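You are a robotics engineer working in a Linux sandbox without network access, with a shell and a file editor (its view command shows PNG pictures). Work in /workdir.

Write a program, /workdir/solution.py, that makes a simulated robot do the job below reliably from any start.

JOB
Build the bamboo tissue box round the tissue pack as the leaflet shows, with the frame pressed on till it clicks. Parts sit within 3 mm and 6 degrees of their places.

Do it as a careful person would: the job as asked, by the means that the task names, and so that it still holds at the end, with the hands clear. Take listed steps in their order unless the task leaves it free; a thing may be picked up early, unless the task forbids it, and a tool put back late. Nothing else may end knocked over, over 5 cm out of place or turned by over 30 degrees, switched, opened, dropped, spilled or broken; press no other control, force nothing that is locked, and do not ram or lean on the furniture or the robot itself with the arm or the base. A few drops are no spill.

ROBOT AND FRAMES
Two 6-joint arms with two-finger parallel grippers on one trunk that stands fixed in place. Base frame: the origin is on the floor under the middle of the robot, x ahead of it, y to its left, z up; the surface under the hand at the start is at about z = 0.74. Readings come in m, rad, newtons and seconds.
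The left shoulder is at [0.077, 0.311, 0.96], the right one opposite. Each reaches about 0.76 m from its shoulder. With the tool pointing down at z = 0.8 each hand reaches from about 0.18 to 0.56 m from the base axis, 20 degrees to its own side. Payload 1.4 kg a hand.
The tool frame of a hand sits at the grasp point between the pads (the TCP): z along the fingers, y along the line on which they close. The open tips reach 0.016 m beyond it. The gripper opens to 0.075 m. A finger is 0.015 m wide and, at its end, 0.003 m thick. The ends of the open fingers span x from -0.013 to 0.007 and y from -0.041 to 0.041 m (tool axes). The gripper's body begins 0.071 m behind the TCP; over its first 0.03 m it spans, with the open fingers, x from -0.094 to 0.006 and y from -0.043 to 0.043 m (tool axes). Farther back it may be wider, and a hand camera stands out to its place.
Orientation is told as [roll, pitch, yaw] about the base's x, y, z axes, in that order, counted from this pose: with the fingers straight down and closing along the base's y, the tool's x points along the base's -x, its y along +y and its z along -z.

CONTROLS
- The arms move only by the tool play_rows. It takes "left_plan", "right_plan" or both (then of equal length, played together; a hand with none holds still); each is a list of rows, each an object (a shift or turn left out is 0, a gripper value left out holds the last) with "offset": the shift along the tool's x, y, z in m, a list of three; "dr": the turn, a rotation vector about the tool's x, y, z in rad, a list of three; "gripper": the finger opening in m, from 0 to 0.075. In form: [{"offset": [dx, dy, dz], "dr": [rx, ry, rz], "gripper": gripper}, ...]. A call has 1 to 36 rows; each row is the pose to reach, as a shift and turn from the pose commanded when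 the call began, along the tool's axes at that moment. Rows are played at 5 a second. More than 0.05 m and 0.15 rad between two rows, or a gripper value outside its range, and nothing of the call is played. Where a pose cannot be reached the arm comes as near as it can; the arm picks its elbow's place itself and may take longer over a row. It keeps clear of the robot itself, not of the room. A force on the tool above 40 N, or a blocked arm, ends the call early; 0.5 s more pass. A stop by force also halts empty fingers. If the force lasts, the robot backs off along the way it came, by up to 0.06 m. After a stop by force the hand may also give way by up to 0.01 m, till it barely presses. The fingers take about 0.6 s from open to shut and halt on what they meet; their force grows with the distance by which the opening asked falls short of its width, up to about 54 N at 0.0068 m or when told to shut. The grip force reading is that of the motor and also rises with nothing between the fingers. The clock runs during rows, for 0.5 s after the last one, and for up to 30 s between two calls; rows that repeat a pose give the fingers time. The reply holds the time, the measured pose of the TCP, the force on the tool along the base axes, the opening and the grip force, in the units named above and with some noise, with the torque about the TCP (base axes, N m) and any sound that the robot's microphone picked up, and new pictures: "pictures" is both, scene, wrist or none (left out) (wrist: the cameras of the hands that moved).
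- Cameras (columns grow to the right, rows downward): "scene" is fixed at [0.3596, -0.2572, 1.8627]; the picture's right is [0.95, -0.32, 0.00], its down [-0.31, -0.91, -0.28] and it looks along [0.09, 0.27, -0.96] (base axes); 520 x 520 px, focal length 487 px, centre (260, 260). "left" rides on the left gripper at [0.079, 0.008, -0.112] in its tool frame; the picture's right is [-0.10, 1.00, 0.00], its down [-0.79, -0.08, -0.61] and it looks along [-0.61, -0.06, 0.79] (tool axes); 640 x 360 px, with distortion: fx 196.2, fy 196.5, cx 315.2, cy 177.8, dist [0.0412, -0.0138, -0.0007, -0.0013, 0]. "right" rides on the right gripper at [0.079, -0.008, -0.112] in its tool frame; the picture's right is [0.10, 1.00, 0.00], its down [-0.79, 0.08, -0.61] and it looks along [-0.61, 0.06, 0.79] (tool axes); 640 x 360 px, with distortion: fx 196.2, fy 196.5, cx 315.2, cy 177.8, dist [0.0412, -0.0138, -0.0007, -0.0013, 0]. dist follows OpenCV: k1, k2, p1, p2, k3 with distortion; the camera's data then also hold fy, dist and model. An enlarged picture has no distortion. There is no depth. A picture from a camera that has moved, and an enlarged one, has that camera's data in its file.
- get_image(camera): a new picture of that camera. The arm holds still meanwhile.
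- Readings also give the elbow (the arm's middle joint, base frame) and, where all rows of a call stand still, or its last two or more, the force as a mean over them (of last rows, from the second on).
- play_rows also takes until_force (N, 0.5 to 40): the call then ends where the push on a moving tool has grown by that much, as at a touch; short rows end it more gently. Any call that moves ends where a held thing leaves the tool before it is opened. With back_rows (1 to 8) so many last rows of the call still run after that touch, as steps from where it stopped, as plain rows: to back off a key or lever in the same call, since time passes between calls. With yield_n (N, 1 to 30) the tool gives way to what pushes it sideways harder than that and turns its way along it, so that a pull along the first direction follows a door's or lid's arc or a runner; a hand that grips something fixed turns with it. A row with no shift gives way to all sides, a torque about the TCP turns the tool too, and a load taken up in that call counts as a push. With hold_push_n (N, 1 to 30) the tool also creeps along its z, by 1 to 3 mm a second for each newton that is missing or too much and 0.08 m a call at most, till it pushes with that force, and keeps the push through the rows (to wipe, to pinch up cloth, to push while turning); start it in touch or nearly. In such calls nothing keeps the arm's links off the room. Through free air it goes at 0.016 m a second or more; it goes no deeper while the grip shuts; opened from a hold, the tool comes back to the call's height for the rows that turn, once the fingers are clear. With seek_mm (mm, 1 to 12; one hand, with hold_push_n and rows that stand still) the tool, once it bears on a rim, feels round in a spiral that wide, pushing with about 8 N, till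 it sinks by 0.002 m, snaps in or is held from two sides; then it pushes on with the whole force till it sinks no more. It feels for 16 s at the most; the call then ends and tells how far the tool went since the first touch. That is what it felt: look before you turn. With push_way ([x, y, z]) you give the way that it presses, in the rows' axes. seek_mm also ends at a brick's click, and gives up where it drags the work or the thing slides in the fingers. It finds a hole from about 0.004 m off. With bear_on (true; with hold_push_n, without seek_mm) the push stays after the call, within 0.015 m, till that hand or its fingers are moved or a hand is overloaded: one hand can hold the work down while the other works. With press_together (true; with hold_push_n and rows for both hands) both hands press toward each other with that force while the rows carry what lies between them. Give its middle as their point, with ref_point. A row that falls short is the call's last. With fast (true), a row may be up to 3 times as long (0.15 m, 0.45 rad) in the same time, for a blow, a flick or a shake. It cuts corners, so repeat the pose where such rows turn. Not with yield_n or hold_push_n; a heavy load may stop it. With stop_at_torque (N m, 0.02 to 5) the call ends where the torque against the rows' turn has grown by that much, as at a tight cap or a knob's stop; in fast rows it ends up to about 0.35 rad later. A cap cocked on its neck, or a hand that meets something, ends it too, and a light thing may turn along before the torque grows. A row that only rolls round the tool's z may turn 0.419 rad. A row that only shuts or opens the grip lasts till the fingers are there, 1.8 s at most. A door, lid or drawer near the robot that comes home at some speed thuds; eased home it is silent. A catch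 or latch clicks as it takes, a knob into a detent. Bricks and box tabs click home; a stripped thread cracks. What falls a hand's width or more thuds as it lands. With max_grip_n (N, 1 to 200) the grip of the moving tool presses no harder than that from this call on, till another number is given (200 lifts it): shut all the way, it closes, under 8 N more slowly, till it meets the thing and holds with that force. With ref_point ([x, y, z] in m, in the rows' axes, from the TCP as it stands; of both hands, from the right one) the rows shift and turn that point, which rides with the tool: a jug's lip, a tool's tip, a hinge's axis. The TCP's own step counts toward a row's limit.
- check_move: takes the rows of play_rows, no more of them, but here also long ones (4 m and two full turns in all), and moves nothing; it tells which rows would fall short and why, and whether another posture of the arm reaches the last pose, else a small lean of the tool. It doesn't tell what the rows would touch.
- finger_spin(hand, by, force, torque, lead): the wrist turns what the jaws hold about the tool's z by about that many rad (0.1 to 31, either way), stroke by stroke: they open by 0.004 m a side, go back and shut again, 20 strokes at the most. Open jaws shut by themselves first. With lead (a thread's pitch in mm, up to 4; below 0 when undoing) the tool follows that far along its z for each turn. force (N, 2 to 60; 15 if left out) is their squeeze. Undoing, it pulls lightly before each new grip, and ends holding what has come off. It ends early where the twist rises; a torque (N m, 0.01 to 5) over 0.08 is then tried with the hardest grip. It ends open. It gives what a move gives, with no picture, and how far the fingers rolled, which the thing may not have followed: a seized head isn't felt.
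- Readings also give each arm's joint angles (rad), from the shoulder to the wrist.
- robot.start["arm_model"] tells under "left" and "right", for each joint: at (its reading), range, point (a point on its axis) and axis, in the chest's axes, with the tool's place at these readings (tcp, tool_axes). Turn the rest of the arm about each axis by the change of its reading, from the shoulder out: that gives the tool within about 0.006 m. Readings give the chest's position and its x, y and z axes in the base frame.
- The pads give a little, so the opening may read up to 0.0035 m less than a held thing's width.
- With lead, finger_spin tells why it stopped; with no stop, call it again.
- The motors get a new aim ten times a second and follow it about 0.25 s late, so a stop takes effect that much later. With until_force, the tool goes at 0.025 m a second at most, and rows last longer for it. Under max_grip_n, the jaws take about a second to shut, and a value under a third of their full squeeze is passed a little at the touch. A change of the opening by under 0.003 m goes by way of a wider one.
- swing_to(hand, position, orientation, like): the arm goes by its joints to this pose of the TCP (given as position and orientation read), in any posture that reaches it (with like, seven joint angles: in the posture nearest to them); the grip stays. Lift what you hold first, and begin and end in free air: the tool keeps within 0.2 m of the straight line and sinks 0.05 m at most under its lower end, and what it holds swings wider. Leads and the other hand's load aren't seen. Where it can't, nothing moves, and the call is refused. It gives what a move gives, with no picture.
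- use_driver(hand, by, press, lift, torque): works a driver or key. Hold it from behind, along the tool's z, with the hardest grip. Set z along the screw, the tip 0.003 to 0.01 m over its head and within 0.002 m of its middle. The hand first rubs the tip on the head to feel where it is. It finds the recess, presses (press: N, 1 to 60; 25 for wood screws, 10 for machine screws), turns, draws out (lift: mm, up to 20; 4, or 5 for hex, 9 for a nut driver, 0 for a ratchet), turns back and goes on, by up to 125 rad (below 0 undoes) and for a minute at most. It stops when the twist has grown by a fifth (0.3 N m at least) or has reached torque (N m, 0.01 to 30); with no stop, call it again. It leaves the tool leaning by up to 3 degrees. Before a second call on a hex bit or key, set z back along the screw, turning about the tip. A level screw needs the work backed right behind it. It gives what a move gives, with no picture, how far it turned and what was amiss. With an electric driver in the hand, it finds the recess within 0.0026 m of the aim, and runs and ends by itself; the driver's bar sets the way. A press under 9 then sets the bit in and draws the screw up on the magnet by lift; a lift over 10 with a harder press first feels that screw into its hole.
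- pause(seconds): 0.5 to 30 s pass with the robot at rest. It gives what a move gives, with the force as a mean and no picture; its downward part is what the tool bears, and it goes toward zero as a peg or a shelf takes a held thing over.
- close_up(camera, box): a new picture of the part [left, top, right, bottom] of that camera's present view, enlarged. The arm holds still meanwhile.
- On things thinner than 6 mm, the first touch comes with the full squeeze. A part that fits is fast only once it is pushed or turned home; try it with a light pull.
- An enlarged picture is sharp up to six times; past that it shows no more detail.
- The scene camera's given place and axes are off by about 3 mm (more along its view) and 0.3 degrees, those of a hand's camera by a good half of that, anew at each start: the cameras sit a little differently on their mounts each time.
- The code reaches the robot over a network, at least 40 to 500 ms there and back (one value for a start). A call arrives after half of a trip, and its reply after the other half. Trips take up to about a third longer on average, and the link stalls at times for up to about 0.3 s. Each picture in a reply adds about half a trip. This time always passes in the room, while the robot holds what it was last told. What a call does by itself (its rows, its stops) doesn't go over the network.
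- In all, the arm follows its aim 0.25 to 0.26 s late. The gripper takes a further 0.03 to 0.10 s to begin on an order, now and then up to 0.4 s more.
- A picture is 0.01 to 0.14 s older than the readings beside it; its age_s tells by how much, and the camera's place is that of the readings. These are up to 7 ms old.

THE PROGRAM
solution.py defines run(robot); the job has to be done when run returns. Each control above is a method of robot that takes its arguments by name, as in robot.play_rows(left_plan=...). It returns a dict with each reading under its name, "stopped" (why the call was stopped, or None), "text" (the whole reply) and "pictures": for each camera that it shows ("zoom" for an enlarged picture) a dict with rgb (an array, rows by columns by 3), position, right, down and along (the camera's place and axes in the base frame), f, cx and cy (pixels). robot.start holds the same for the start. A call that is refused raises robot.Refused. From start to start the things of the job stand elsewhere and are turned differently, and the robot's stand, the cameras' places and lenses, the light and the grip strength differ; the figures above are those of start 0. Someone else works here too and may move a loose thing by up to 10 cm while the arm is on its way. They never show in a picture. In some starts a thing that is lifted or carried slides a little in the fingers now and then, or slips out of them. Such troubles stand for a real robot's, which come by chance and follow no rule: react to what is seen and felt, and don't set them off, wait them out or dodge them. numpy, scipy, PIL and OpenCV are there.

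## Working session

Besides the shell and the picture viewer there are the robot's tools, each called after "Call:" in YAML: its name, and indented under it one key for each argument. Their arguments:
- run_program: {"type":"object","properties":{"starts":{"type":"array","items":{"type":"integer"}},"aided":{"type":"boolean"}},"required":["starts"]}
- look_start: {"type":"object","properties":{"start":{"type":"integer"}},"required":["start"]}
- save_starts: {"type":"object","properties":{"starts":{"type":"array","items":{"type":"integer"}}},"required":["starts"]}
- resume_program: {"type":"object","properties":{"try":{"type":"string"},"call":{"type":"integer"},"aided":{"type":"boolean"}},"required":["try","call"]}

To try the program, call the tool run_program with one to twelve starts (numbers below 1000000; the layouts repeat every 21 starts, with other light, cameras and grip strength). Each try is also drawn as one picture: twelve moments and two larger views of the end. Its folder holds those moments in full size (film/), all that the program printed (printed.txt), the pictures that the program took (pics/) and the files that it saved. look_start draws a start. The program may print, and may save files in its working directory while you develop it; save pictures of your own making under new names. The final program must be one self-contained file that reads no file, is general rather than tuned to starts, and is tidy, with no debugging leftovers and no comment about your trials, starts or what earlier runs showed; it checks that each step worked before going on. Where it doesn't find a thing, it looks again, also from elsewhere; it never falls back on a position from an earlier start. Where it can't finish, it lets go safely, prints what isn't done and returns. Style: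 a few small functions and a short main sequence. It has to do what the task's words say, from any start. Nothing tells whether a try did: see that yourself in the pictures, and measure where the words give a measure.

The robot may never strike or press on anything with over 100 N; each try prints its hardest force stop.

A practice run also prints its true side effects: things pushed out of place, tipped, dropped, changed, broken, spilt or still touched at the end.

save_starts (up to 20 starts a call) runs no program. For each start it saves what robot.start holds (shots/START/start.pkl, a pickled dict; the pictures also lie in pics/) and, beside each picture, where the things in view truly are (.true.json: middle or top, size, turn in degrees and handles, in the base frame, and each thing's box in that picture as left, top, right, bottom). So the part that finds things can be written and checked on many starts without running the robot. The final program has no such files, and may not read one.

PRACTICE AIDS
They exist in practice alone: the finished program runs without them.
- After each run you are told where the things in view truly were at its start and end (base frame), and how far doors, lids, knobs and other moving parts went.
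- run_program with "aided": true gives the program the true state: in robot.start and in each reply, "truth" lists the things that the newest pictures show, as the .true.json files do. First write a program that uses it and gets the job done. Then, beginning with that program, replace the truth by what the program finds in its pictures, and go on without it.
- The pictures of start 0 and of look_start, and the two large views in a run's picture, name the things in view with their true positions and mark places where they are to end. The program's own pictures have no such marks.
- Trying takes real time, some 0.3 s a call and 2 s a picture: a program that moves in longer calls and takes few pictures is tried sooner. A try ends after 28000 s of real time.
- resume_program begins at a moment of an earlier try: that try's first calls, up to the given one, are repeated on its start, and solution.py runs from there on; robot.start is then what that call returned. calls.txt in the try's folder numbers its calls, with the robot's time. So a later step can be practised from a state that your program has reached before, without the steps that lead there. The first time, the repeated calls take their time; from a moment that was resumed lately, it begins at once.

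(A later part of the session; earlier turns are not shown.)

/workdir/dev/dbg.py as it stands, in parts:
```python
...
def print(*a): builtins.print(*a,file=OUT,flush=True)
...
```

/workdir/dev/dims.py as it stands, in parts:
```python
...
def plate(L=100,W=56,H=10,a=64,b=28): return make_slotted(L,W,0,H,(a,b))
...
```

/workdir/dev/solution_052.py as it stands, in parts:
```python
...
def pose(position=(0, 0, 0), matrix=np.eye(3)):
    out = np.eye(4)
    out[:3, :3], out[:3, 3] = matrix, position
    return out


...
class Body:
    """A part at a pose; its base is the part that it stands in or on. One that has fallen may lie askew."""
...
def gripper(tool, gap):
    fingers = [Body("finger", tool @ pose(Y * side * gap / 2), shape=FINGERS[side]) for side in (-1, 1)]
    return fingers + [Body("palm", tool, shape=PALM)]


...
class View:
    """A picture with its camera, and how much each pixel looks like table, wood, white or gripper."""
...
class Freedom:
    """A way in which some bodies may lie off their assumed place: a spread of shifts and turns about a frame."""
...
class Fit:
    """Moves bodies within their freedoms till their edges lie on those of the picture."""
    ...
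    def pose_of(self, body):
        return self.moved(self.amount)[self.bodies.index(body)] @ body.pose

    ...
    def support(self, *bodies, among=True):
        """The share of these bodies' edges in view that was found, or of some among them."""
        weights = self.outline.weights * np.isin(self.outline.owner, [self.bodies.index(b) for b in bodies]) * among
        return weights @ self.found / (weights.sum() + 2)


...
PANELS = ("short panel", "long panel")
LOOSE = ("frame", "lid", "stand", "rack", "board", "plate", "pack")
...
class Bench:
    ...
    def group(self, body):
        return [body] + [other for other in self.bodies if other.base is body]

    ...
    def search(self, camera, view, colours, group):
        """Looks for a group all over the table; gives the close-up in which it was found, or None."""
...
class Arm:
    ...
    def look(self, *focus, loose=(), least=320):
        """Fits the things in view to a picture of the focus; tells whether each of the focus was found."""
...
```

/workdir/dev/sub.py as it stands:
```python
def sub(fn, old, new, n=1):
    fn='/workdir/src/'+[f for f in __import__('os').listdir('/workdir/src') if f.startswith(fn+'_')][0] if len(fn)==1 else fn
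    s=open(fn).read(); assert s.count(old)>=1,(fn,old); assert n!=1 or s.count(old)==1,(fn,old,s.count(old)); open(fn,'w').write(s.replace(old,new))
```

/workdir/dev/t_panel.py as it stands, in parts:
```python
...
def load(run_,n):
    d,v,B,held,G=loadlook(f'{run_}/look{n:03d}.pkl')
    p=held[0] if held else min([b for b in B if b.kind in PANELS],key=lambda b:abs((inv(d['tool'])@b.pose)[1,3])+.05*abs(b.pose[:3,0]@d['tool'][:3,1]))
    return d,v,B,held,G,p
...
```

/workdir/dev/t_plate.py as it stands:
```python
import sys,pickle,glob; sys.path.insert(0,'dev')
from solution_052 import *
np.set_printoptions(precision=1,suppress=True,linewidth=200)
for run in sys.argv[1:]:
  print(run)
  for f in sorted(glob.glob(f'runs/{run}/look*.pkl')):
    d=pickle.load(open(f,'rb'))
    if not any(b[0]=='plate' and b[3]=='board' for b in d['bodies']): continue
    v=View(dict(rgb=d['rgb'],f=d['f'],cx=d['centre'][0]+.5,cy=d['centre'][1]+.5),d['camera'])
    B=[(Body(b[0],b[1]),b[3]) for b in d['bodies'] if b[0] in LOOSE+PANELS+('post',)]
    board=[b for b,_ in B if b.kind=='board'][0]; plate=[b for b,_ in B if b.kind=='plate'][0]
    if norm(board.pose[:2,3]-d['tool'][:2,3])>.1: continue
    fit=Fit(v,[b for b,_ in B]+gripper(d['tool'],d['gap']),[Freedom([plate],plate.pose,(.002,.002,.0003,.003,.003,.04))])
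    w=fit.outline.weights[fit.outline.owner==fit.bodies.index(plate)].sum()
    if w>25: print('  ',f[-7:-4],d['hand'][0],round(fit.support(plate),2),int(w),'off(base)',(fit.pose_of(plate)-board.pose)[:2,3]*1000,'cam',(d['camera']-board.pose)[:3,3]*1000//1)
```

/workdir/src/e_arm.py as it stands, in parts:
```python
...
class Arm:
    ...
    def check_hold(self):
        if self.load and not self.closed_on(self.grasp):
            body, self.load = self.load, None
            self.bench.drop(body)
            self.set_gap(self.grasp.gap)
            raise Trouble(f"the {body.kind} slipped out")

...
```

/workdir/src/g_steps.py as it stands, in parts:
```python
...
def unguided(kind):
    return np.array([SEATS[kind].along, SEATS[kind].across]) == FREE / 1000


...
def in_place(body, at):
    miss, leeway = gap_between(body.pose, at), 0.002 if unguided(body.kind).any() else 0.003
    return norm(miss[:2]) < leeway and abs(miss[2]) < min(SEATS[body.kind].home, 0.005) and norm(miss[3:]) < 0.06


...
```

```bash
cd /workdir; export OMP_NUM_THREADS=1 OPENBLAS_NUM_THREADS=1; cat > dev/t_plate2.py <<'E'
import sys,pickle,glob,re; sys.path.insert(0,'dev')
from solution_052 import *
np.set_printoptions(precision=1,suppress=True,linewidth=200)
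runs=sorted(glob.glob('runs/04[0569]_*')+glob.glob('runs/052_*')+glob.glob('runs/038_*'))[int(sys.argv[1])::2]
for run in runs:
  try: L=open(run+'/out.txt').read().split('\n')
  except Exception: continue
  idx=[i for i,l in enumerate(L) if l.startswith('SEATED plate')]
  if not idx: continue
  n0=int(re.search(r'look(\d+)',L[idx[-1]-1]).group(1)); offs=[]
  for f in sorted(glob.glob(f'{run}/look*.pkl')):
    n=int(f[-7:-4])
    if n<n0 or len(offs)>8: continue
    try: d=pickle.load(open(f,'rb'))
    except Exception: continue
    if not any(b[0]=='plate' and b[3]=='board' for b in d['bodies']): continue
    B=[(Body(b[0],b[1]),b[3]) for b in d['bodies'] if b[0] in LOOSE+PANELS+('post',)]
    board=[b for b,_ in B if b.kind=='board'][0]; plate=[b for b,_ in B if b.kind=='plate'][0]
    if norm(board.pose[:2,3]-d['tool'][:2,3])>.1: continue
    v=View(dict(rgb=d['rgb'],f=d['f'],cx=d['centre'][0]+.5,cy=d['centre'][1]+.5),d['camera'])
    fit=Fit(v,[b for b,_ in B]+gripper(d['tool'],d['gap']),[Freedom([plate],plate.pose,(.002,.002,.0003,.003,.003,.04))])
    if n==n0: first=(plate.pose-board.pose)[:3,3]*1000-Z*66; cam=(d['camera']-plate.pose)[:3,3]
    elif fit.support(plate)>.6: offs.append((fit.pose_of(plate)-board.pose)[:2,3]*1000)
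  if len(offs)>3:
    m=np.mean(offs,0); pr=(first-cam*first[2]/cam[2])[:2]
    print(run[5:],len(idx),'first',first,'|%.1f|'%norm(first[:2]),'later',m,'|%.1f|'%norm(m),'err %.1f'%norm(m-first[:2]),'proj err %.1f'%norm(m-pr),flush=True)
E
(timeout 100 python3 dev/t_plate2.py 0 > /tmp/o0 & timeout 100 python3 dev/t_plate2.py 1 > /tmp/o1; wait); cat /tmp/o0 /tmp/o1 | sort -t'|' -k4 -n | tail -22; cat /tmp/o0 /tmp/o1 | wc -l; cat /tmp/o0 /tmp/o1 | awk '{a+=$(NF-3)^2; b+=$NF^2} END {print sqrt(a/NR), sqrt(b/NR)}'
```

```text
040_start335 3 first [-0.  -0.4 -0.9] |0.4| later [-0.6 -1.1] |1.3| err 0.9 proj err 0.5
040_start358 1 first [-0.4  0.4 -0.5] |0.6| later [-1.2  0.4] |1.3| err 0.9 proj err 0.7
046_start356 1 first [-0.2 -0.6 -0.2] |0.7| later [-0.2 -1.3] |1.3| err 0.7 proj err 0.6
046_start364 1 first [-0.4 -0.1  0.2] |0.4| later [-1.4  0. ] |1.4| err 1.0 proj err 1.1
049_start410 1 first [ 0.7 -0.6 -0.7] |0.9| later [ 1.4 -0.1] |1.4| err 0.8 proj err 0.5
038_start323 1 first [-0.7  0.7 -0.5] |0.9| later [-1.4  0.2] |1.5| err 0.9 proj err 0.6
046_start346 1 first [ 0.7 -0.2 -0. ] |0.7| later [ 1.4 -0.6] |1.5| err 0.8 proj err 0.8
046_start359 1 first [-0.3  0.7  0.4] |0.8| later [-1.1  1. ] |1.5| err 0.9 proj err 0.7
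046_start360 3 first [ 0.2 -0.4 -1.1] |0.5| later [ 0.1 -1.5] |1.5| err 1.1 proj err 0.8
049_start421 3 first [-0.1  0.1 -1.4] |0.1| later [-1.5 -0.1] |1.5| err 1.4 proj err 0.9
040_start336 1 first [-1.3 -0.8 -0.5] |1.5| later [-1.2 -1.1] |1.6| err 0.3 proj err 0.4
045_start349 1 first [-0.4  0.6 -0.3] |0.7| later [-1.4  0.6] |1.6| err 1.0 proj err 0.9
045_start352 1 first [1.3 0.5 0.3] |1.4| later [1.3 1. ] |1.6| err 0.5 proj err 0.6
046_start351 1 first [-0.4 -0.  -0.7] |0.4| later [-1.6  0.1] |1.6| err 1.2 proj err 1.0
049_start401 1 first [1.1 1.2 0.3] |1.6| later [0.4 1.6] |1.7| err 0.8 proj err 0.8
049_start407 1 first [-0.8 -1.1 -0. ] |1.3| later [-0.9 -1.5] |1.7| err 0.4 proj err 0.4
038_start319 1 first [-0.  -1.4 -1. ] |1.4| later [-0.8 -1.6] |1.8| err 0.8 proj err 0.4
045_start348 1 first [-0.6  0.2 -1. ] |0.7| later [-1.8  0.1] |1.8| err 1.1 proj err 0.8
052_start435 3 first [-1.4 -0.6 -0.3] |1.6| later [-2.5 -0.7] |2.6| err 1.0 proj err 0.9
045_start333 1 first [-0.7 -0.2 -0.1] |0.7| later [2.2 1.6] |2.7| err 3.4 proj err 3.1
045_start355 1 first [ 0.3  0.4 -0.3] |0.5| later [-2.5  2.8] |3.7| err 3.6 proj err 3.6
045_start346 1 first [-0.5  0.1 -0.2] |0.5| later [2.9 3. ] |4.2| err 4.5 proj err 4.2
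67
1.13558 1.00447
```

```bash
cd /workdir; export OMP_NUM_THREADS=1 OPENBLAS_NUM_THREADS=1; for r in 045_start333 045_start355 045_start346; do echo "== $r"; grep -n "TROUBLE\|DROP\|=====\|SEATED" runs/$r/out.txt | sed -n '/===== plate/,$p' | cut -c1-110 | tr '\n' ';'; echo; done; python3 dev/t_plate.py 045_start333 045_start355 045_start346 | awk '/start/ {n=0} n++<11'; diff <(cat runs/045_start333/solution.py) <(cat runs/046_start346/solution.py) | head -40
```

```text
== 045_start333
301:===== plate;331:SEATED plate True [-0.7  0.3 -0.1 -0.1  0.   0. ];332:===== short panel;376:SEATED short panel True [ 0.7  0.2  0.3 -0.1 -0.1 -0.1];377:===== short panel;408:SEATED short panel True [ 2.9  0.2  0.2 -0.1 -1.7 -0.1];409:===== long panel;441:SEATED long panel True [ 0.1  0.9  0.7  0.2 -0.1 -0. ];442:===== long panel;489:SEATED long panel True [ 0.   0.9  0.9  0.1 -0.1 -0.3];490:===== frame;519:SEATED frame True [ 0.2  0.7 -1.3 -0.4  0.2  0.1];520:===== lid;573:SEATED lid True [ 0.6 -0.1  0.  -0.1 -0.3  0.1];
== 045_start355
237:===== plate;267:SEATED plate True [ 0.6  0.1 -0.3  0.1  0.3 -0.1];268:===== short panel;351:TROUBLE the way is out of reach;360:===== short panel;362:TROUBLE no room above;370:===== short panel;372:TROUBLE no room above;380:===== short panel;382:TROUBLE no room above;390:===== short panel;391:TROUBLE no room above;409:SEATED short panel True [-1.   0.1 -0.8 -0.4 -0.6 -0.1];
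== 045_start346
232:===== plate;262:SEATED plate True [-0.5  0.4 -0.2 -0.3 -0.1 -0.3];263:===== short panel;306:SEATED short panel True [ 0.8  0.4 -0.1 -0.2 -0.1 -0.4];307:===== short panel;346:SEATED short panel True [ 0.9 -0.4  0.4  0.  -0.2  0.2];347:===== long panel;386:SEATED long panel True [-0.3  0.8 -0.1  0.1 -0.2 -0.1];387:===== long panel;434:SEATED long panel True [ 0.2 -0.4  0.7  0.1 -0.   0. ];435:===== frame;468:SEATED frame True [ 0.1 -1.4  0.4 -0.1  0.1  0.3];469:===== lid;500:SEATED lid True [-1.5  0.  -0.  -0.1 -0.1 -0.2];
045_start333
   059 l 0.75 105 off(base) [-0.7 -0.2] cam [103.  98. 133.]
   063 r 0.75 146 off(base) [ 1.1 -0.5] cam [-107.    7.  307.]
   064 r 0.89 153 off(base) [ 0.4 -0.7] cam [-110.    7.  287.]
   065 r 0.89 155 off(base) [2.7 1.9] cam [-109.    6.  285.]
   066 r 0.88 162 off(base) [2.9 2.3] cam [-109.    7.  234.]
   070 r 0.75 124 off(base) [2.5 1.5] cam [-19.  96. 305.]
   071 r 0.9 129 off(base) [2.8 1.7] cam [-18.  98. 286.]
   072 r 0.88 157 off(base) [2.7 2.1] cam [-16.  97. 236.]
   076 r 0.71 139 off(base) [2.7 2.6] cam [ -48. -129.  266.]
   077 r 0.7 140 off(base) [1.9 3.1] cam [ -49. -127.  244.]
045_start355
   053 l 0.82 133 off(base) [0.3 0.4] cam [-63. -53. 227.]
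   057 r 0.92 145 off(base) [0.  0.1] cam [-126.   23.  291.]
   058 r 0.94 151 off(base) [ 0.2 -0.2] cam [-125.   23.  271.]
   059 r 0.92 148 off(base) [-3.8  3.9] cam [-125.   22.  271.]
   060 r 0.92 150 off(base) [-3.7  3.8] cam [-124.   20.  255.]
   061 r 0.87 168 off(base) [-3.4  4. ] cam [-130.   29.  239.]
   062 r 0.87 168 off(base) [-3.2  3.8] cam [-131.   27.  237.]
   063 r 0.86 168 off(base) [-3.4  4. ] cam [-131.   28.  239.]
045_start346
   054 l 0.75 113 off(base) [-0.5  0.1] cam [105.  93. 146.]
   058 r 0.9 143 off(base) [ 0.8 -0.3] cam [-108.    2.  304.]
   059 r 0.91 155 off(base) [ 0.2 -0.2] cam [-109.    6.  284.]
   060 r 0.9 149 off(base) [3.7 3.8] cam [-103.    2.  284.]
   061 r 0.88 165 off(base) [3.6 4.3] cam [-107.    2.  233.]
   065 r 0.94 129 off(base) [3.5 4.1] cam [-31. 111. 290.]
   066 r 0.94 134 off(base) [3.5 4. ] cam [-32. 110. 268.]
   067 r 0.94 134 off(base) [3.6 4.1] cam [-31. 112. 267.]
   068 r 0.92 149 off(base) [3.4 3.6] cam [-32. 111. 217.]
   072 r 0.81 127 off(base) [4. 4.] cam [ -18. -100.  306.]
1624a1625
> ROCKING = ((0.009, 0), (0.012, 0.003), (0.018, -0.003), (0.021, 0))
1628d1628
< # A panel that misses a groove can spread the posts and sink nearly all the way, so it has to reach the bottom.
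1781a1782,1789
>     def runs_freely(offset, unloaded):
>         """A panel must not bear on a post's top. It is then rocked, so that an end that has pushed a post aside finds the groove."""
>         if body.kind in PANELS and base.kind == "board":
>             if arm.force[2] > unloaded + 4.5:
>                 return False
>             arm.follow([nudged(goal(levels.rim - depth, offset + Y * aside), arm.lag) for depth, aside in ROCKING], pace=0.0015)
>         return True
> 
1790c1798
<         offset = search.aim + trim
---
>         offset, unloaded = search.aim + trim, arm.force[2]
1794c1802,1803
<         if sinks(levels.probe, levels.entered, offset) and sinks(-0.002, levels.home, offset, until_force=15):
---
>         entered = sinks(levels.probe, levels.entered, offset) and runs_freely(offset, unloaded)
>         if entered and sinks(-0.002, levels.home, offset, until_force=15):
2146c2155
< _Search=Search; NP=[0]
---
> _Search=Search; INJ=[False]
2150,2151c2159
<         if kind in PANELS and seat.rim > 0.05 and NP[0] < 4:
<             NP[0]+=1
---
>         if INJ[0]:
2153c2161
<             self.aim=np.array([r.choice([-1,1])*r.uniform(0.0022,0.004), r.choice([-1,1])*r.uniform(0.001,0.0025), 0])
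---
>             self.aim=np.array([r.choice([-1,1])*r.uniform(0.0025,0.004), r.choice([-1,1])*r.uniform(0.0012,0.0022), 0])
2155c2163
< _lower=lower_in
---
> _lower=lower_in; DONE=set()
2157,2158c2165,2173
```

```bash
cd /workdir; ls -d runs/0{2[3-6],3[0-9],4[0-4],52}_*/out.txt 2>/dev/null | wc -l; for f in $(grep -l "slipped out" runs/0{2[3-6],3[0-9],4[0-9],52}_*/out.txt 2>/dev/null); do echo "$(echo $f | cut -d/ -f2): $(grep "TROUBLE.*slipped" $f | sed 's/TROUBLE the //; s/ slipped out//' | tr '\n' ',') -> $(grep -h "^Stopped" $f | cut -c1-80)"; done; grep -B14 -A25 "short panel slipped" runs/052_start440/out.txt | cut -c1-190
```

```text
167
023_start22: board, -> 
023_start31: board, -> 
023_start42: post, -> Stopped, as the post is not where it was. Not done: plug in the posts, lay the p
023_start46: frame, -> 
023_start71: board, -> 
024_start31: board,pack,plate,frame, -> Stopped, as the frame is out of reach. Not done: set the frame, press the frame 
024_start51: pack, -> Stopped, as the pack is not where it was. Not done: set the tissue pack, plug in
024_start54: pack,plate,frame, -> Stopped, as the frame is out of reach. Not done: set the frame, press the frame 
025_start25: post,post,post,frame,lid, -> Stopped ('lid',) the lid is not where it was
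025_start26: board,pack,post,plate,short,long,frame, -> Stopped ('short',) the short is not where it was
Stopped ('long',) the long does not go in
025_start30: board,pack,post,plate,short,long,frame, -> Stopped ('short',) the short is not where it was
Stopped ('long',) the fingers did not close on the long
025_start31: board,pack,post,plate,short,long,frame,frame, -> Stopped ('frame',) the frame does not go in
025_start32: board,post,post,post,frame,lid, -> 
025_start33: board,pack,post,plate, -> Stopped ('plate',) the plate has been moved
025_start35: post, -> Stopped ('post',) the post is not where it was
025_start39: post,post,post, -> Stopped ('post',) the post faces another way
025_start40: board,pack,post,plate,short,long,frame, -> Stopped ('long',) the board is not where it was
Stopped ('frame',) the board is not where it was
025_start45: post,post, -> Stopped ('post',) the post has fallen over and cannot be set up
025_start48: post,post,post,post, -> Stopped ('post',) the post slipped out
026_start102: board, -> 
026_start110: board, -> 
030_start113: plate, -> 
030_start119: plate, -> 
031_start137: short, -> 
031_start140: board, -> 
032_start133: post, -> 
032_start136: board,post, -> 
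032_start138: board,lid, -> 
032_start139: pack, -> 
032_start144: board,pack, -> Stopped, as the post is not where it was. Not done: fit post 4 of 4, fit the pla
032_start153: post, -> Stopped, as the fingers did not close on the short. Not done: fit short 1 of 2, 
033_start144: post,post,post,long, -> Stopped, as the long is not where it was. Not done: fit long 2 of 2, fit the fra
033_start153: post,post,long, -> Stopped, as the long is not where it was. Not done: fit long 2 of 2, fit the fra
033_start154: post,post,long, -> Stopped, as the fingers did not close on the long. Not done: fit long 2 of 2, fi
033_start155: post,post,long, -> Stopped, as the long is not where it was. Not done: fit long 2 of 2, fit the fra
033_start157: post,post, -> Stopped, as the post has fallen over and cannot be set up. Not done: fit post 3 
033_start159: post, -> Stopped, as the post has fallen over and cannot be set up. Not done: fit post 1 
033_start160: post, -> Stopped, as the post has fallen over and cannot be set up. Not done: fit post 1 
033_start163: post,post, -> Stopped, as the post is not where it was. Not done: fit post 3 of 4, fit post 4 
033_start164: post,post,long, -> Stopped, as the long has been moved. Not done: fit long 2 of 2, fit the frame, p
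033_start166: post, -> Stopped, as no hand can get at the post. Not done: fit post 1 of 4, fit post 2 o
033_start169: pack,post,post,post,long, -> 
033_start171: pack,post,post,long, -> Stopped, as the long is not where it was. Not done: fit long 2 of 2, fit the fra
035_start0: post,post,post,post, -> 
035_start1: post,post, -> Stopped, as no way up. Not done: post, post, post.
035_start10: post,post,post,post, -> 
035_start11: post,post,post,post, -> 
035_start2: post,post,post,post, -> Stopped, as the post has fallen over and cannot be set up. Not done: post.
035_start3: post,post,post,post, -> 
035_start4: post,post,post,post, -> 
035_start5: post,post,post,post, -> 
035_start6: post,post,post,post, -> Stopped, as the post has fallen over and cannot be set up. Not done: post, post.
035_start7: post,post,post,post, -> 
035_start8: board,post,post,post,post, -> 
035_start9: post,post,post,post, -> 
036_start10: post,post,post,post, -> 
036_start11: post,post,post,post, -> 
036_start12: post,post,post,post, -> Stopped, as the post does not go in. Not done: post.
036_start13: post,post,post,post, -> 
036_start14: post,post,post,post, -> 
036_start15: post,post,post,post, -> 
036_start16: board,post,post,post,post, -> 
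036_start17: board,board,post,post,post,post, -> Stopped, as the post is not where it was. Not done: post.
036_start18: post,post,post,post, -> 
036_start19: post,post,post,post, -> 
036_start20: post,post,post,post, -> 
036_start9: post,post,post,post, -> Stopped, as the post is not where it was. Not done: post.
038_start312: frame,lid, -> 
038_start314: lid, -> 
038_start316: board,board, -> Stopped, as the pack is not where it was. Not done: fit the pack, fit post 1 of 
038_start319: pack,lid, -> 
038_start320: lid, -> 
039_start22: board, -> 
039_start303: board, -> 
039_start316: pack, -> 
040_start324: frame, -> 
040_start331: lid, -> 
040_start337: plate,short, -> Stopped, as the short is not where it was. Not done: fit short 2 of 2, fit long 
040_start344: plate,board, -> 
045_start333: board,board, -> 
045_start352: pack, -> 
046_start360: post, -> 
046_start363: post, -> 
049_start402: pack, -> Stopped, as no hand can get at the pack. Not done: fit the pack, fit post 1 of 4
049_start403: plate, -> 
049_start416: pack, -> 
049_start421: board, -> 
052_start436: post,lid, -> 
052_start440: short panel, -> 
052_start441: board, -> 
SEATED plate True [ 0.1 -0.6 -0.5  0.1  0.  -0.1]
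===== short panel
PLAN short panel ('right', 0.0, array([ 0. ,  0. , 76.6]), 0.0) None
    #298 t639.5 play_ l n34  [0.0082, 0.5995, 0.973] F [-1.0, 1.7, -0.2] gap 0.0659 0.1 
    #299 t649.6 play_ r n32  [0.4642, -0.1097, 0.9038] F [0.5, 0.7, 0.7] gap 0.0163 0.1 
  look066 r tool [ 0.3  0.1 -0.3  0.1  0.2  0.2] | rack 0.83/209 [ 0.5  0.3  0.  -0.   0.   0.1]
    #302 t654.2 play_ r n5  [0.4648, -0.1091, 0.8604] F [-0.7, 0.6, 1.2] gap 0.0163 0.1 
  look067 r tool [0.2 0.2 0.7 0.3 0.3 0. ] | short panel 0.89/55 [-0.6  0.4  0.   0.   0.1  0.1]
    #305 t658.4 play_ r n3  [0.4641, -0.1082, 0.8513] F [0.7, -0.1, 1.5] gap 0.0163 0.0 
    #306 t660.6 play_ r n6 {'until_force': 12} [0.4644, -0.1081, 0.8265] F [-2.6, -1.1, 1.7] gap 0.0163 0.1 
   at [-0.  -0.5 -0.6  0.1 -0.1  0.2] short panel -0.0 0
    #307 t662.0 play_ r n1 {'max_grip_n': 200} [0.4643, -0.108, 0.8265] F [0.3, -0.4, 0.5] gap 0.0032 52.0 
    #308 t664.0 play_ r n5  [0.4646, -0.1084, 0.8472] F [-0.5, -0.2, -1.3] gap 0.0 36.9 
    #309 t665.4 play_ r n1  [0.4648, -0.1083, 0.8474] F [-0.4, -0.2, -1.0] gap 0.0161 0.1 
TROUBLE the short panel slipped out
    #310 t673.0 play_ r n33  [-0.0124, -0.582, 0.9713] F [-0.7, -1.5, -0.2] gap 0.0161 0.0 
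still frame 0.93 [ 0.8  3.7  0.   0.  -0.   0. ]
still lid 0.94 [-0.5 -0.5  0.  -0.   0.  -0.3]
still stand 0.97 [ 2.7 -0.7  0.   0.   0.  -0.6]
still rack 0.96 [ 1.5  1.3  0.  -0.   0.  -0.1]
still board 0.92 [ 2.7  1.4  0.  -0.  -0.   0.1]
   find_at short panel [(0.93, 7)]
SURVEY missing [] []
===== short panel
PLAN short panel ('right', 0.0, array([ 0. ,  0. , 76.6]), 0.0) None
    #313 t688.1 play_ r n32  [0.4631, -0.1101, 0.9028] F [-1.4, -0.7, -0.6] gap 0.0161 0.1 
  look068 r tool [ 0.3  0.4 -0.1 -0.2 -0.3  0.1] | short panel 0.94/37 [-0.6 -6.2 -8.7 -3.4  1.   0.2]
    #316 t692.7 play_ r n4  [0.4634, -0.1099, 0.8636] F [0.0, -0.1, 0.5] gap 0.0161 0.1 
  look069 r tool [ 1.  -1.2 -0.2  0.2  0.1 -0.2] | short panel 0.91/53 [ 1.   4.6 -4.3  2.5 -0.8 -0. ]
    #319 t696.8 play_ r n3  [0.4635, -0.1079, 0.8523] F [4.8, 2.6, -0.6] gap 0.0161 0.0 
    #320 t699.0 play_ r n6 {'until_force': 12} [0.465, -0.1073, 0.8304] F [0.4, -0.1, 1.1] gap 0.0161 0.0 
   at [ 1.1 -0.2  2.1 -0.2 -0.2 -0.1] short panel -1.1 0
    #321 t700.5 play_ r n1 {'max_grip_n': 200} [0.4641, -0.1068, 0.8292] F [2.7, 1.4, 3.3] gap 0.0029 52.0 
    #322 t702.5 play_ r n5  [0.4646, -0.1082, 0.8497] F [1.1, 1.2, -1.2] gap 0.0029 52.3 
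   wide short panel 0.94 0.94 0.4 [-1.   0.2  2.7 -0.  -0.5 -0. ]
  look070 r tool [-1.   1.  -0.4  0.2  0.3  0.2] | short panel 0.94/40 [-0.1  0.5 -0.1  0.7 -0.   0.1]
    #325 t713.6 play_ r n36  [0.2582, -0.0288, 0.9399] F [0.1, -0.1, 1.4] gap 0.0029 51.9 
    #326 t714.7 play_ r n1  [0.2582, -0.0289, 0.94] F [0.0, -1.1, 0.6] gap 0.0029 52.3 
   wide short panel 0.92 0.92 1.4 [-0.8  0.1  1.4 -0.  -0.7 -0.1]
  look071 r tool [ 0.4 -2.8  0.8 -0.4 -0.8 -0.3] | board 0.89/150 [ 0.2 -0.  -0.   0.   0.   0. ] | short panel 0.92/42 [ 0.3 -0.3 -0.1 -0.5 -0.6  0.1]
```

```bash
cd /workdir; python3 - <<'E'
exec(open('dev/sub.py').read())
sub('g','0.002 if unguided(body.kind).any() else 0.003','0.0018 if unguided(body.kind).any() else 0.003')
E
grep -h "SEATED pack True" runs/0{38,39,40,45,46,49,52}_*/out.txt | tr -d '[]' | awk '{printf "%.1f\n", sqrt($4^2+$5^2)}' | sort -n | uniq -c | tr '\n' ';'; cat src/a_kin.py src/b_shapes.py
```

```text
      1 0.0;      4 0.1;      2 0.2;      5 0.3;      9 0.4;      3 0.5;      6 0.6;     10 0.7;     10 0.8;      9 0.9;      5 1.0;      3 1.1;      4 1.2;      4 1.3;      1 1.4;      1 1.5;      1 1.8;"""Builds the bamboo tissue box: floor board, pack, posts, press plate, panels, frame and lid, in the leaflet's order.

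The parts are found by fitting their edges to the pictures, and each hand learns where it truly is from the same fits.
Every step is checked, and tried again after a new look round if it failed. The main sequence is run(), at the end.
"""

import contextlib
import functools
import itertools
import math
from collections import namedtuple

import cv2
import numpy as np
from numpy.linalg import inv, norm
from scipy.spatial import ConvexHull, KDTree
from scipy.spatial.transform import Rotation

# ---------------------------------------------------------------- poses

X, Y, Z = np.eye(3)
DOWN = np.diag([-1.0, 1.0, -1.0])


def rot(vector):
    return cv2.Rodrigues(np.asarray(vector, float))[0]


def rotvec(matrix):
    return Rotation.from_matrix(matrix[:3, :3]).as_rotvec()


def pose(position=(0, 0, 0), matrix=np.eye(3)):
    out = np.eye(4)
    out[:3, :3], out[:3, 3] = matrix, position
    return out


def flat(x, y, z, yaw=0.0):
    return pose((x, y, z), rot(Z * yaw))


def turned(t, quarters):
    return t @ flat(0, 0, 0, quarters * math.pi / 2)


def apply(t, points):
    return np.asarray(points, float) @ t[:3, :3].T + t[:3, 3]


def shifted(t, vector):
    return pose(t[:3, 3] + vector, t[:3, :3])


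def gap_between(t, other):
    """The shift and the turn, along the base's axes, that take the other pose to this one."""
    return np.r_[t[:3, 3] - other[:3, 3], rotvec(t[:3, :3] @ other[:3, :3].T)]


def nudged(t, twist):
    return pose(t[:3, 3] + twist[:3], rot(twist[3:]) @ t[:3, :3])


def between(start, end, pace, turn=0.12):
    """Evenly spaced poses after the start, up to the end."""
    twist = gap_between(end, start)
    count = max(1, math.ceil(norm(twist[:3]) / pace), math.ceil(norm(twist[3:]) / turn))
    return [nudged(start, twist * (k + 1) / count) for k in range(count)]


def yaw_of(t):
    return math.atan2(t[1, 0], t[0, 0])


def upright(t):
    return t[2, 2] > 0.7


def wrap(angle, period=2 * math.pi):
    return (angle + period / 2) % period - period / 2


# ---------------------------------------------------------------- arm kinematics

SIDE = {"left": 1.0, "right": -1.0}
SHOULDER = {hand: np.array([0.06, 0.3 * side, 0.96]) for hand, side in SIDE.items()}
UPPER, FORE, FORE_BEND = 0.264, math.hypot(0.245, 0.06), math.atan2(0.06, 0.245)
WRIST, HAND, HAND_OFFSET = 0.074, 0.1663, 0.044
Q_LOW = np.array([-2.583, -1.536, 0.035, -1.536, 0.035, -2.059])
Q_HIGH = np.array([3.019, 2.059, 3.054, 1.536, 3.107, 2.059])


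def chain(hand, q):
    """Tool pose, and a point and the axis of each of the six joints."""
    s = SIDE[hand]
    point, frame, points, axes = SHOULDER[hand], np.eye(3), [], []
    steps = ((-s * Z, 0, (0.02, 0, 0)), (Y, 0, (0, 0, UPPER)), (Y, 1, (0.245, 0, 0.06)),
             (Y, 1, (0, 0, -WRIST)), (s * X, 1, (0, 0, 0)), (s * Z, 0, (-HAND_OFFSET, 0, -HAND)))
    for angle, (axis, square, link) in zip(q, steps):
        points.append(point)
        axes.append(frame @ axis)
        frame = frame @ rot(axis * (angle - square * math.pi / 2))
        point = point + frame @ link
    return pose(point, frame @ DOWN), np.array(points), np.array(axes)


def forward(hand, q):
    return chain(hand, q)[0]


def inverse(hand, tool, short=0.0):
    """Joint angles for a tool pose, stretching the arm to no less than so short of full; and how much it has to spare."""
    s = SIDE[hand]
    wrist = tool[:3, 3] - HAND_OFFSET * tool[:3, 0] - HAND * tool[:3, 2] - SHOULDER[hand]
    heading = math.atan2(wrist[1], wrist[0])
    c, n = math.cos(heading), math.sin(heading)
    local = np.array([[c, n, 0], [-n, c, 0], [0, 0, 1]]) @ tool[:3, :3]
    pitch = math.atan2(-local[0, 2], -local[2, 2])
    lean = math.asin(min(1.0, max(-1.0, local[1, 2])))
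    roll = yaw_of(rot(-X * lean) @ rot(-Y * pitch) @ local @ DOWN)
    out = math.hypot(wrist[0], wrist[1]) - 0.02 + WRIST * math.sin(pitch)
    up = wrist[2] + WRIST * math.cos(pitch)
    span = math.hypot(out, up)
    cosine = (min(span, UPPER + FORE - short) ** 2 - UPPER ** 2 - FORE ** 2) / (2 * UPPER * FORE)
    bend = math.acos(min(1.0, max(-1.0, cosine)))
    q2 = math.atan2(out, up) - math.atan2(FORE * math.sin(bend), UPPER + FORE * math.cos(bend))
    q3 = bend + FORE_BEND
    q = np.array([-s * heading, q2, q3, wrap(pitch - q2 - q3 + math.pi), s * lean + math.pi / 2, s * roll])
    return q, UPPER + FORE - short - span


def twists(tool, points, axes):
    """How the tool shifts and turns for a turn about each of these axes."""
    return np.c_[np.cross(axes, tool[:3, 3] - points), axes]


def joint_shares(hand, q):
    """How the joints turn, damped near full stretch, to shift the tool along each axis."""
    rates = twists(*chain(hand, q))
    return np.linalg.solve(rates @ rates.T + 1e-4 * np.eye(6), rates[:, :3])


# ---------------------------------------------------------------- shapes of the kit (drawn in mm)

TABLE = 0.74
GREEN, WOOD, WHITE, GREY, BEYOND = range(5)


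def rectangle(length, width, x=0.0, y=0.0):
    return np.array([(1, -1), (1, 1), (-1, 1), (-1, -1)]) * (length / 2, width / 2) + (x, y)


def chamfered(length, width, cut):
    return np.array([corner - np.sign(corner) * step for k, corner in enumerate(rectangle(length, width))
                     for step in ((cut, 0), (0, cut))[::(-1) ** k]])


def oval(length, width, x=0.0, y=0.0, sides=24):
    angles = np.arange(sides) * 2 * math.pi / sides
    return np.c_[np.cos(angles) * length / 2 + x, np.sin(angles) * width / 2 + y]


class Shape:
    """Points along the edges of a part, for finding it, and convex solids, for what it hides or hits."""

    def __init__(self, colour=WOOD):
        self.colour, self.solids, self.corners = colour, [], []
        self.edges = np.zeros((0, 14))

    def edge(self, start, end, face, other, smooth=False):
        start, end = np.array(start) / 1000, np.array(end) / 1000
        length = norm(end - start)
        count = max(1, round(length / (0.002 if length < 0.03 else 0.004)))
        points = start + np.outer((np.arange(count) + 0.5) / count, end - start)
        rest = np.r_[(end - start) / length, face, other, length / count, smooth]
        self.edges = np.vstack([self.edges, np.c_[points, np.tile(rest, (count, 1))]])
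        return self

    def prism(self, outline, low, high, hole=False, top=True, foot=True, upright=True):
        after = np.roll(outline, -1, axis=0)
        along = after - outline
        normals = np.c_[along[:, 1], -along[:, 0], np.zeros(len(along))] / norm(along, axis=1)[:, None]
        normals = -normals if hole else normals
        for a, b, normal, before in zip(outline, after, normals, np.roll(normals, 1, axis=0)):
            if top:
                self.edge((*a, high), (*b, high), normal, Z)
            if foot:
                self.edge((*a, low), (*b, low), normal, normal if hole else -Z)
            if upright and not hole:
                self.edge((*a, low), (*a, high), normal, before, smooth=normal @ before > 0.8)
        return self

    def hull(self, points):
        points = np.array(points) / 1000
        self.solids.append(np.unique(ConvexHull(points).equations.round(6), axis=0))
        self.corners.append(points)
        return self

    def solid(self, outline, low, high):
        return self.hull([(*p, z) for p in outline for z in (low, high)])

    def block(self, outline, low, high, **edges):
        return self.prism(outline, low, high, **edges).solid(outline, low, high)

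    def ring(self, outer, inner, low, high):
        """Solids round an opening, both outlines having the same number of corners."""
        for k in range(len(outer)):
            self.solid([outer[k - 1], outer[k], inner[k], inner[k - 1]], low, high)
        return self


CORNERS = np.array([(-64, -49), (64, -49), (64, 49), (-64, 49)])
STAND_PLACES, RACK_PLACES = (-82.5, -27.5, 27.5, 82.5), (-63, -21, 21, 63)


def make_board():
    shape = Shape().block(rectangle(150, 120), 0, 16)
    for x, y in CORNERS:
        shape.prism(rectangle(10.7, 10.7, x, y), 6, 16, hole=True, foot=False)
    for y in (-33, 33):
        shape.block(rectangle(70, 6, 0, y), 16, 22, foot=False)
    return shape


def make_post():
    """Origin under the shoulder; the grooves face +x and +y."""
    outline = np.array([(-10, -10), (10, -10), (10, -2.7), (5, -2.7), (5, 2.7), (10, 2.7), (10, 10), (2.7, 10),
                        (2.7, 5), (-2.7, 5), (-2.7, 10), (-10, 10)])
    shape = Shape().prism(outline, 0, 75, upright=False).block(rectangle(20, 20), 0, 75, top=False, foot=False)
    for side in (-2.7, 2.7):
        shape.edge((10, side, 0), (10, side, 75), X, X).edge((side, 10, 0), (side, 10, 75), Y, Y)
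    shape.block(rectangle(10, 10), -8.7, 0, top=False).block(rectangle(7.4, 7.4), -10, -8.7, top=False, upright=False)
    shape.prism(oval(8, 8, sides=12), 75, 81.5, foot=False).solid(oval(8, 8, sides=6), 75, 81.5)
    return shape.block(oval(5, 5, sides=8), 81.5, 83, foot=False, upright=False)


def make_stand():
    shape = Shape().block(rectangle(220, 50), 0, 18)
    for x in STAND_PLACES:
        shape.prism(rectangle(10.6, 10.6, x), 8, 18, hole=True, foot=False)
    return shape


def make_rack():
    shape = Shape().block(rectangle(132, 160), 0, 20)
    for y in RACK_PLACES:
        shape.prism(rectangle(122, 5.6, 0, y), 6, 20, hole=True, foot=False)
    return shape


def make_slotted(length, width, low, high, slot):
    shape = Shape().prism(rectangle(length, width), low, high).prism(oval(*slot), 0, high, hole=True)
    outer = np.array([(1, 0), (1, 1), (0, 1), (-1, 1), (-1, 0), (-1, -1), (0, -1), (1, -1)]) * (length / 2, width / 2)
    return shape.ring(outer, oval(*slot, sides=8) * 1.05, low, high)


def make_pack():
    """It is rounded and green along its foot, so only its white silhouette and the oval on top are looked for."""
    shape, waist, top = Shape(WHITE), chamfered(103, 57.4, 2), chamfered(99, 53.4, 2)
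    along = np.roll(waist, -1, axis=0) - waist
    normals = np.c_[along[:, 1], -along[:, 0], np.zeros(8)] / norm(along, axis=1)[:, None]
    for k in range(8):
        (a, b), (c, d), normal = waist[[k - 1, k]], top[[k - 1, k]], normals[k - 1]
        shape.edge((*c, 50), (*d, 50), Z, normal + Z, True).edge((*a, 48), (*b, 48), normal, normal + Z, True)
        shape.edge((*b, 2), (*b, 48), normal, normals[k], True)
        if abs(normal[0]) > 0.9:
            shape.edge((*a, 2), (*b, 2), normal, -Z, True)
    shape.prism(oval(62.4, 20.9), 50, 50, hole=True, foot=False)
    return shape.hull([(*p, z) for outline, z in ((top, 0), (waist, 2), (waist, 48), (top, 50)) for p in outline])


def make_panel(length):
    """Drawn flat and stood up. Seen edge-on, only the short edges at its corners place it, so they count fivefold."""
    outline = chamfered(length, 74, 1.5) + (0, 37)
    shape = Shape().prism(outline, -2, 2, upright=False)
    for x, y in np.repeat(outline, 5, axis=0):
        slant, on_end = np.sign([x, y - 37, 0]), abs(x) == length / 2
        shape.edge((x, y, -1.5), (x, y, 1.5), slant, slant * (X if on_end else Y), smooth=not on_end)
    shape.edges = shape.edges[:, [0, 2, 1, 3, 5, 4, 6, 8, 7, 9, 11, 10, 12, 13]]
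    return shape.hull([(x, y, z) for x, z in outline for y in (-2, 2)])


def make_frame():
    outer, inner = rectangle(150, 120), rectangle(108, 78)
    shape = Shape().prism(outer, 0, 12).prism(inner, 0, 12, hole=True).ring(outer, inner, 0, 12)
    for x, y in CORNERS:
        shape.prism(oval(9.7, 9.7, x, y, 12), 0, 12, hole=True, foot=False)
    return shape


SHAPES = {
    "board": make_board(), "post": make_post(), "stand": make_stand(), "rack": make_rack(), "frame": make_frame(),
    "short panel": make_panel(87), "long panel": make_panel(117), "pack": make_pack(),
    "plate": make_slotted(100, 56, 0, 10, (64, 28)), "lid": make_slotted(122, 92, 6, 14, (64, 28)),
}


TIP = 0.0156
FINGER = ((14.2, -5, 2.8), (-4, -20.6, 6), (-12, -31, 9), (-36, -62, 21), (-47, -96, 25), (-75, -96, 25))


def make_finger(side):
    """From the finger's sections: how far along the tool, where its back edge lies, and how thick it is."""
    shape = Shape(GREY)
    for pair in zip(FINGER, FINGER[1:]):
        shape.hull([(x, side * y, z) for z, back, thick in pair for x in (6.5, back) for y in (4 * (z < -30), thick)])
    (tip, back, thick), (root, wide, thicker) = FINGER[:2]
    rim = np.array([(wide, 0, root), (back, 0, tip), (6.5, 0, tip), (6.5, thick, tip), (6.5, thicker, root)]) * (1, side, 1)
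    for start, end in zip(rim, rim[1:]):
        shape.edge(start, end, X, -Z)
    return shape


FINGERS = {side: make_finger(side) for side in (-1, 1)}
PALM = Shape(GREY).solid(rectangle(104, 88, -44), -88, -56).solid(oval(60, 60, -44, sides=8), -200, -88)


class Body:
    """A part at a pose; its base is the part that it stands in or on. One that has fallen may lie askew."""

    def __init__(self, kind, at, base=None, shape=None, fallen=False):
        self.kind, self.pose, self.base, self.shape, self.fallen = kind, at, base, shape or SHAPES[kind], fallen

    def solids(self):
        return [apply(self.pose, corners) for corners in self.shape.corners]

    def points(self):
        return np.vstack(self.solids())


def gripper(tool, gap):
    fingers = [Body("finger", tool @ pose(Y * side * gap / 2), shape=FINGERS[side]) for side in (-1, 1)]
    return fingers + [Body("palm", tool, shape=PALM)]


def lattice(low, high, spacing):
    """Points on the faces of a box."""
    axes = [np.linspace(a, b, math.ceil((b - a) / spacing) + 1) for a, b in zip(low, high)]
    points = np.array(list(itertools.product(*axes)))
    return points[((points == low) | (points == high)).any(axis=1)] / 1000


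@functools.cache
def hull_points(kind):
    """Points all over the box round a part."""
    corners = np.vstack(SHAPES[kind].corners) * 1000
    return lattice(np.minimum(corners.min(axis=0), 0), corners.max(axis=0), 9)


def make_blade():
    heights, backs, thicknesses = np.array(FINGER[::-1]).T
    levels = (TIP * 1000, 8, 2, -4, -10, -16, -23, -30, -36, -42, -47, -58)
    return np.vstack([lattice((np.interp(z, heights, backs), 0, z), (6.5, np.interp(z, heights, thicknesses), z), 8) for z in levels])


BLADE = make_blade()
HOUSING = np.vstack([lattice((-95, -43, -110), (7, 43, -68), 15), lattice((-74, -30, -190), (-14, 30, -125), 15),
                     lattice((-5, -10, -128), (74, 10, -116), 15), lattice((74, -20, -132), (98, 20, -108), 15)])
LINK = 0.04 * np.array([(0, 0, -1)] + [(0.8 * math.cos(a), 0.8 * math.sin(a), -0.6) for a in np.arange(8) * math.pi / 4])


def blades(gap):
    """Points on the two fingers, in the tool's frame."""
    return np.vstack([(BLADE + Y * gap / 2) * (1, side, 1) for side in (-1, 1)])
```

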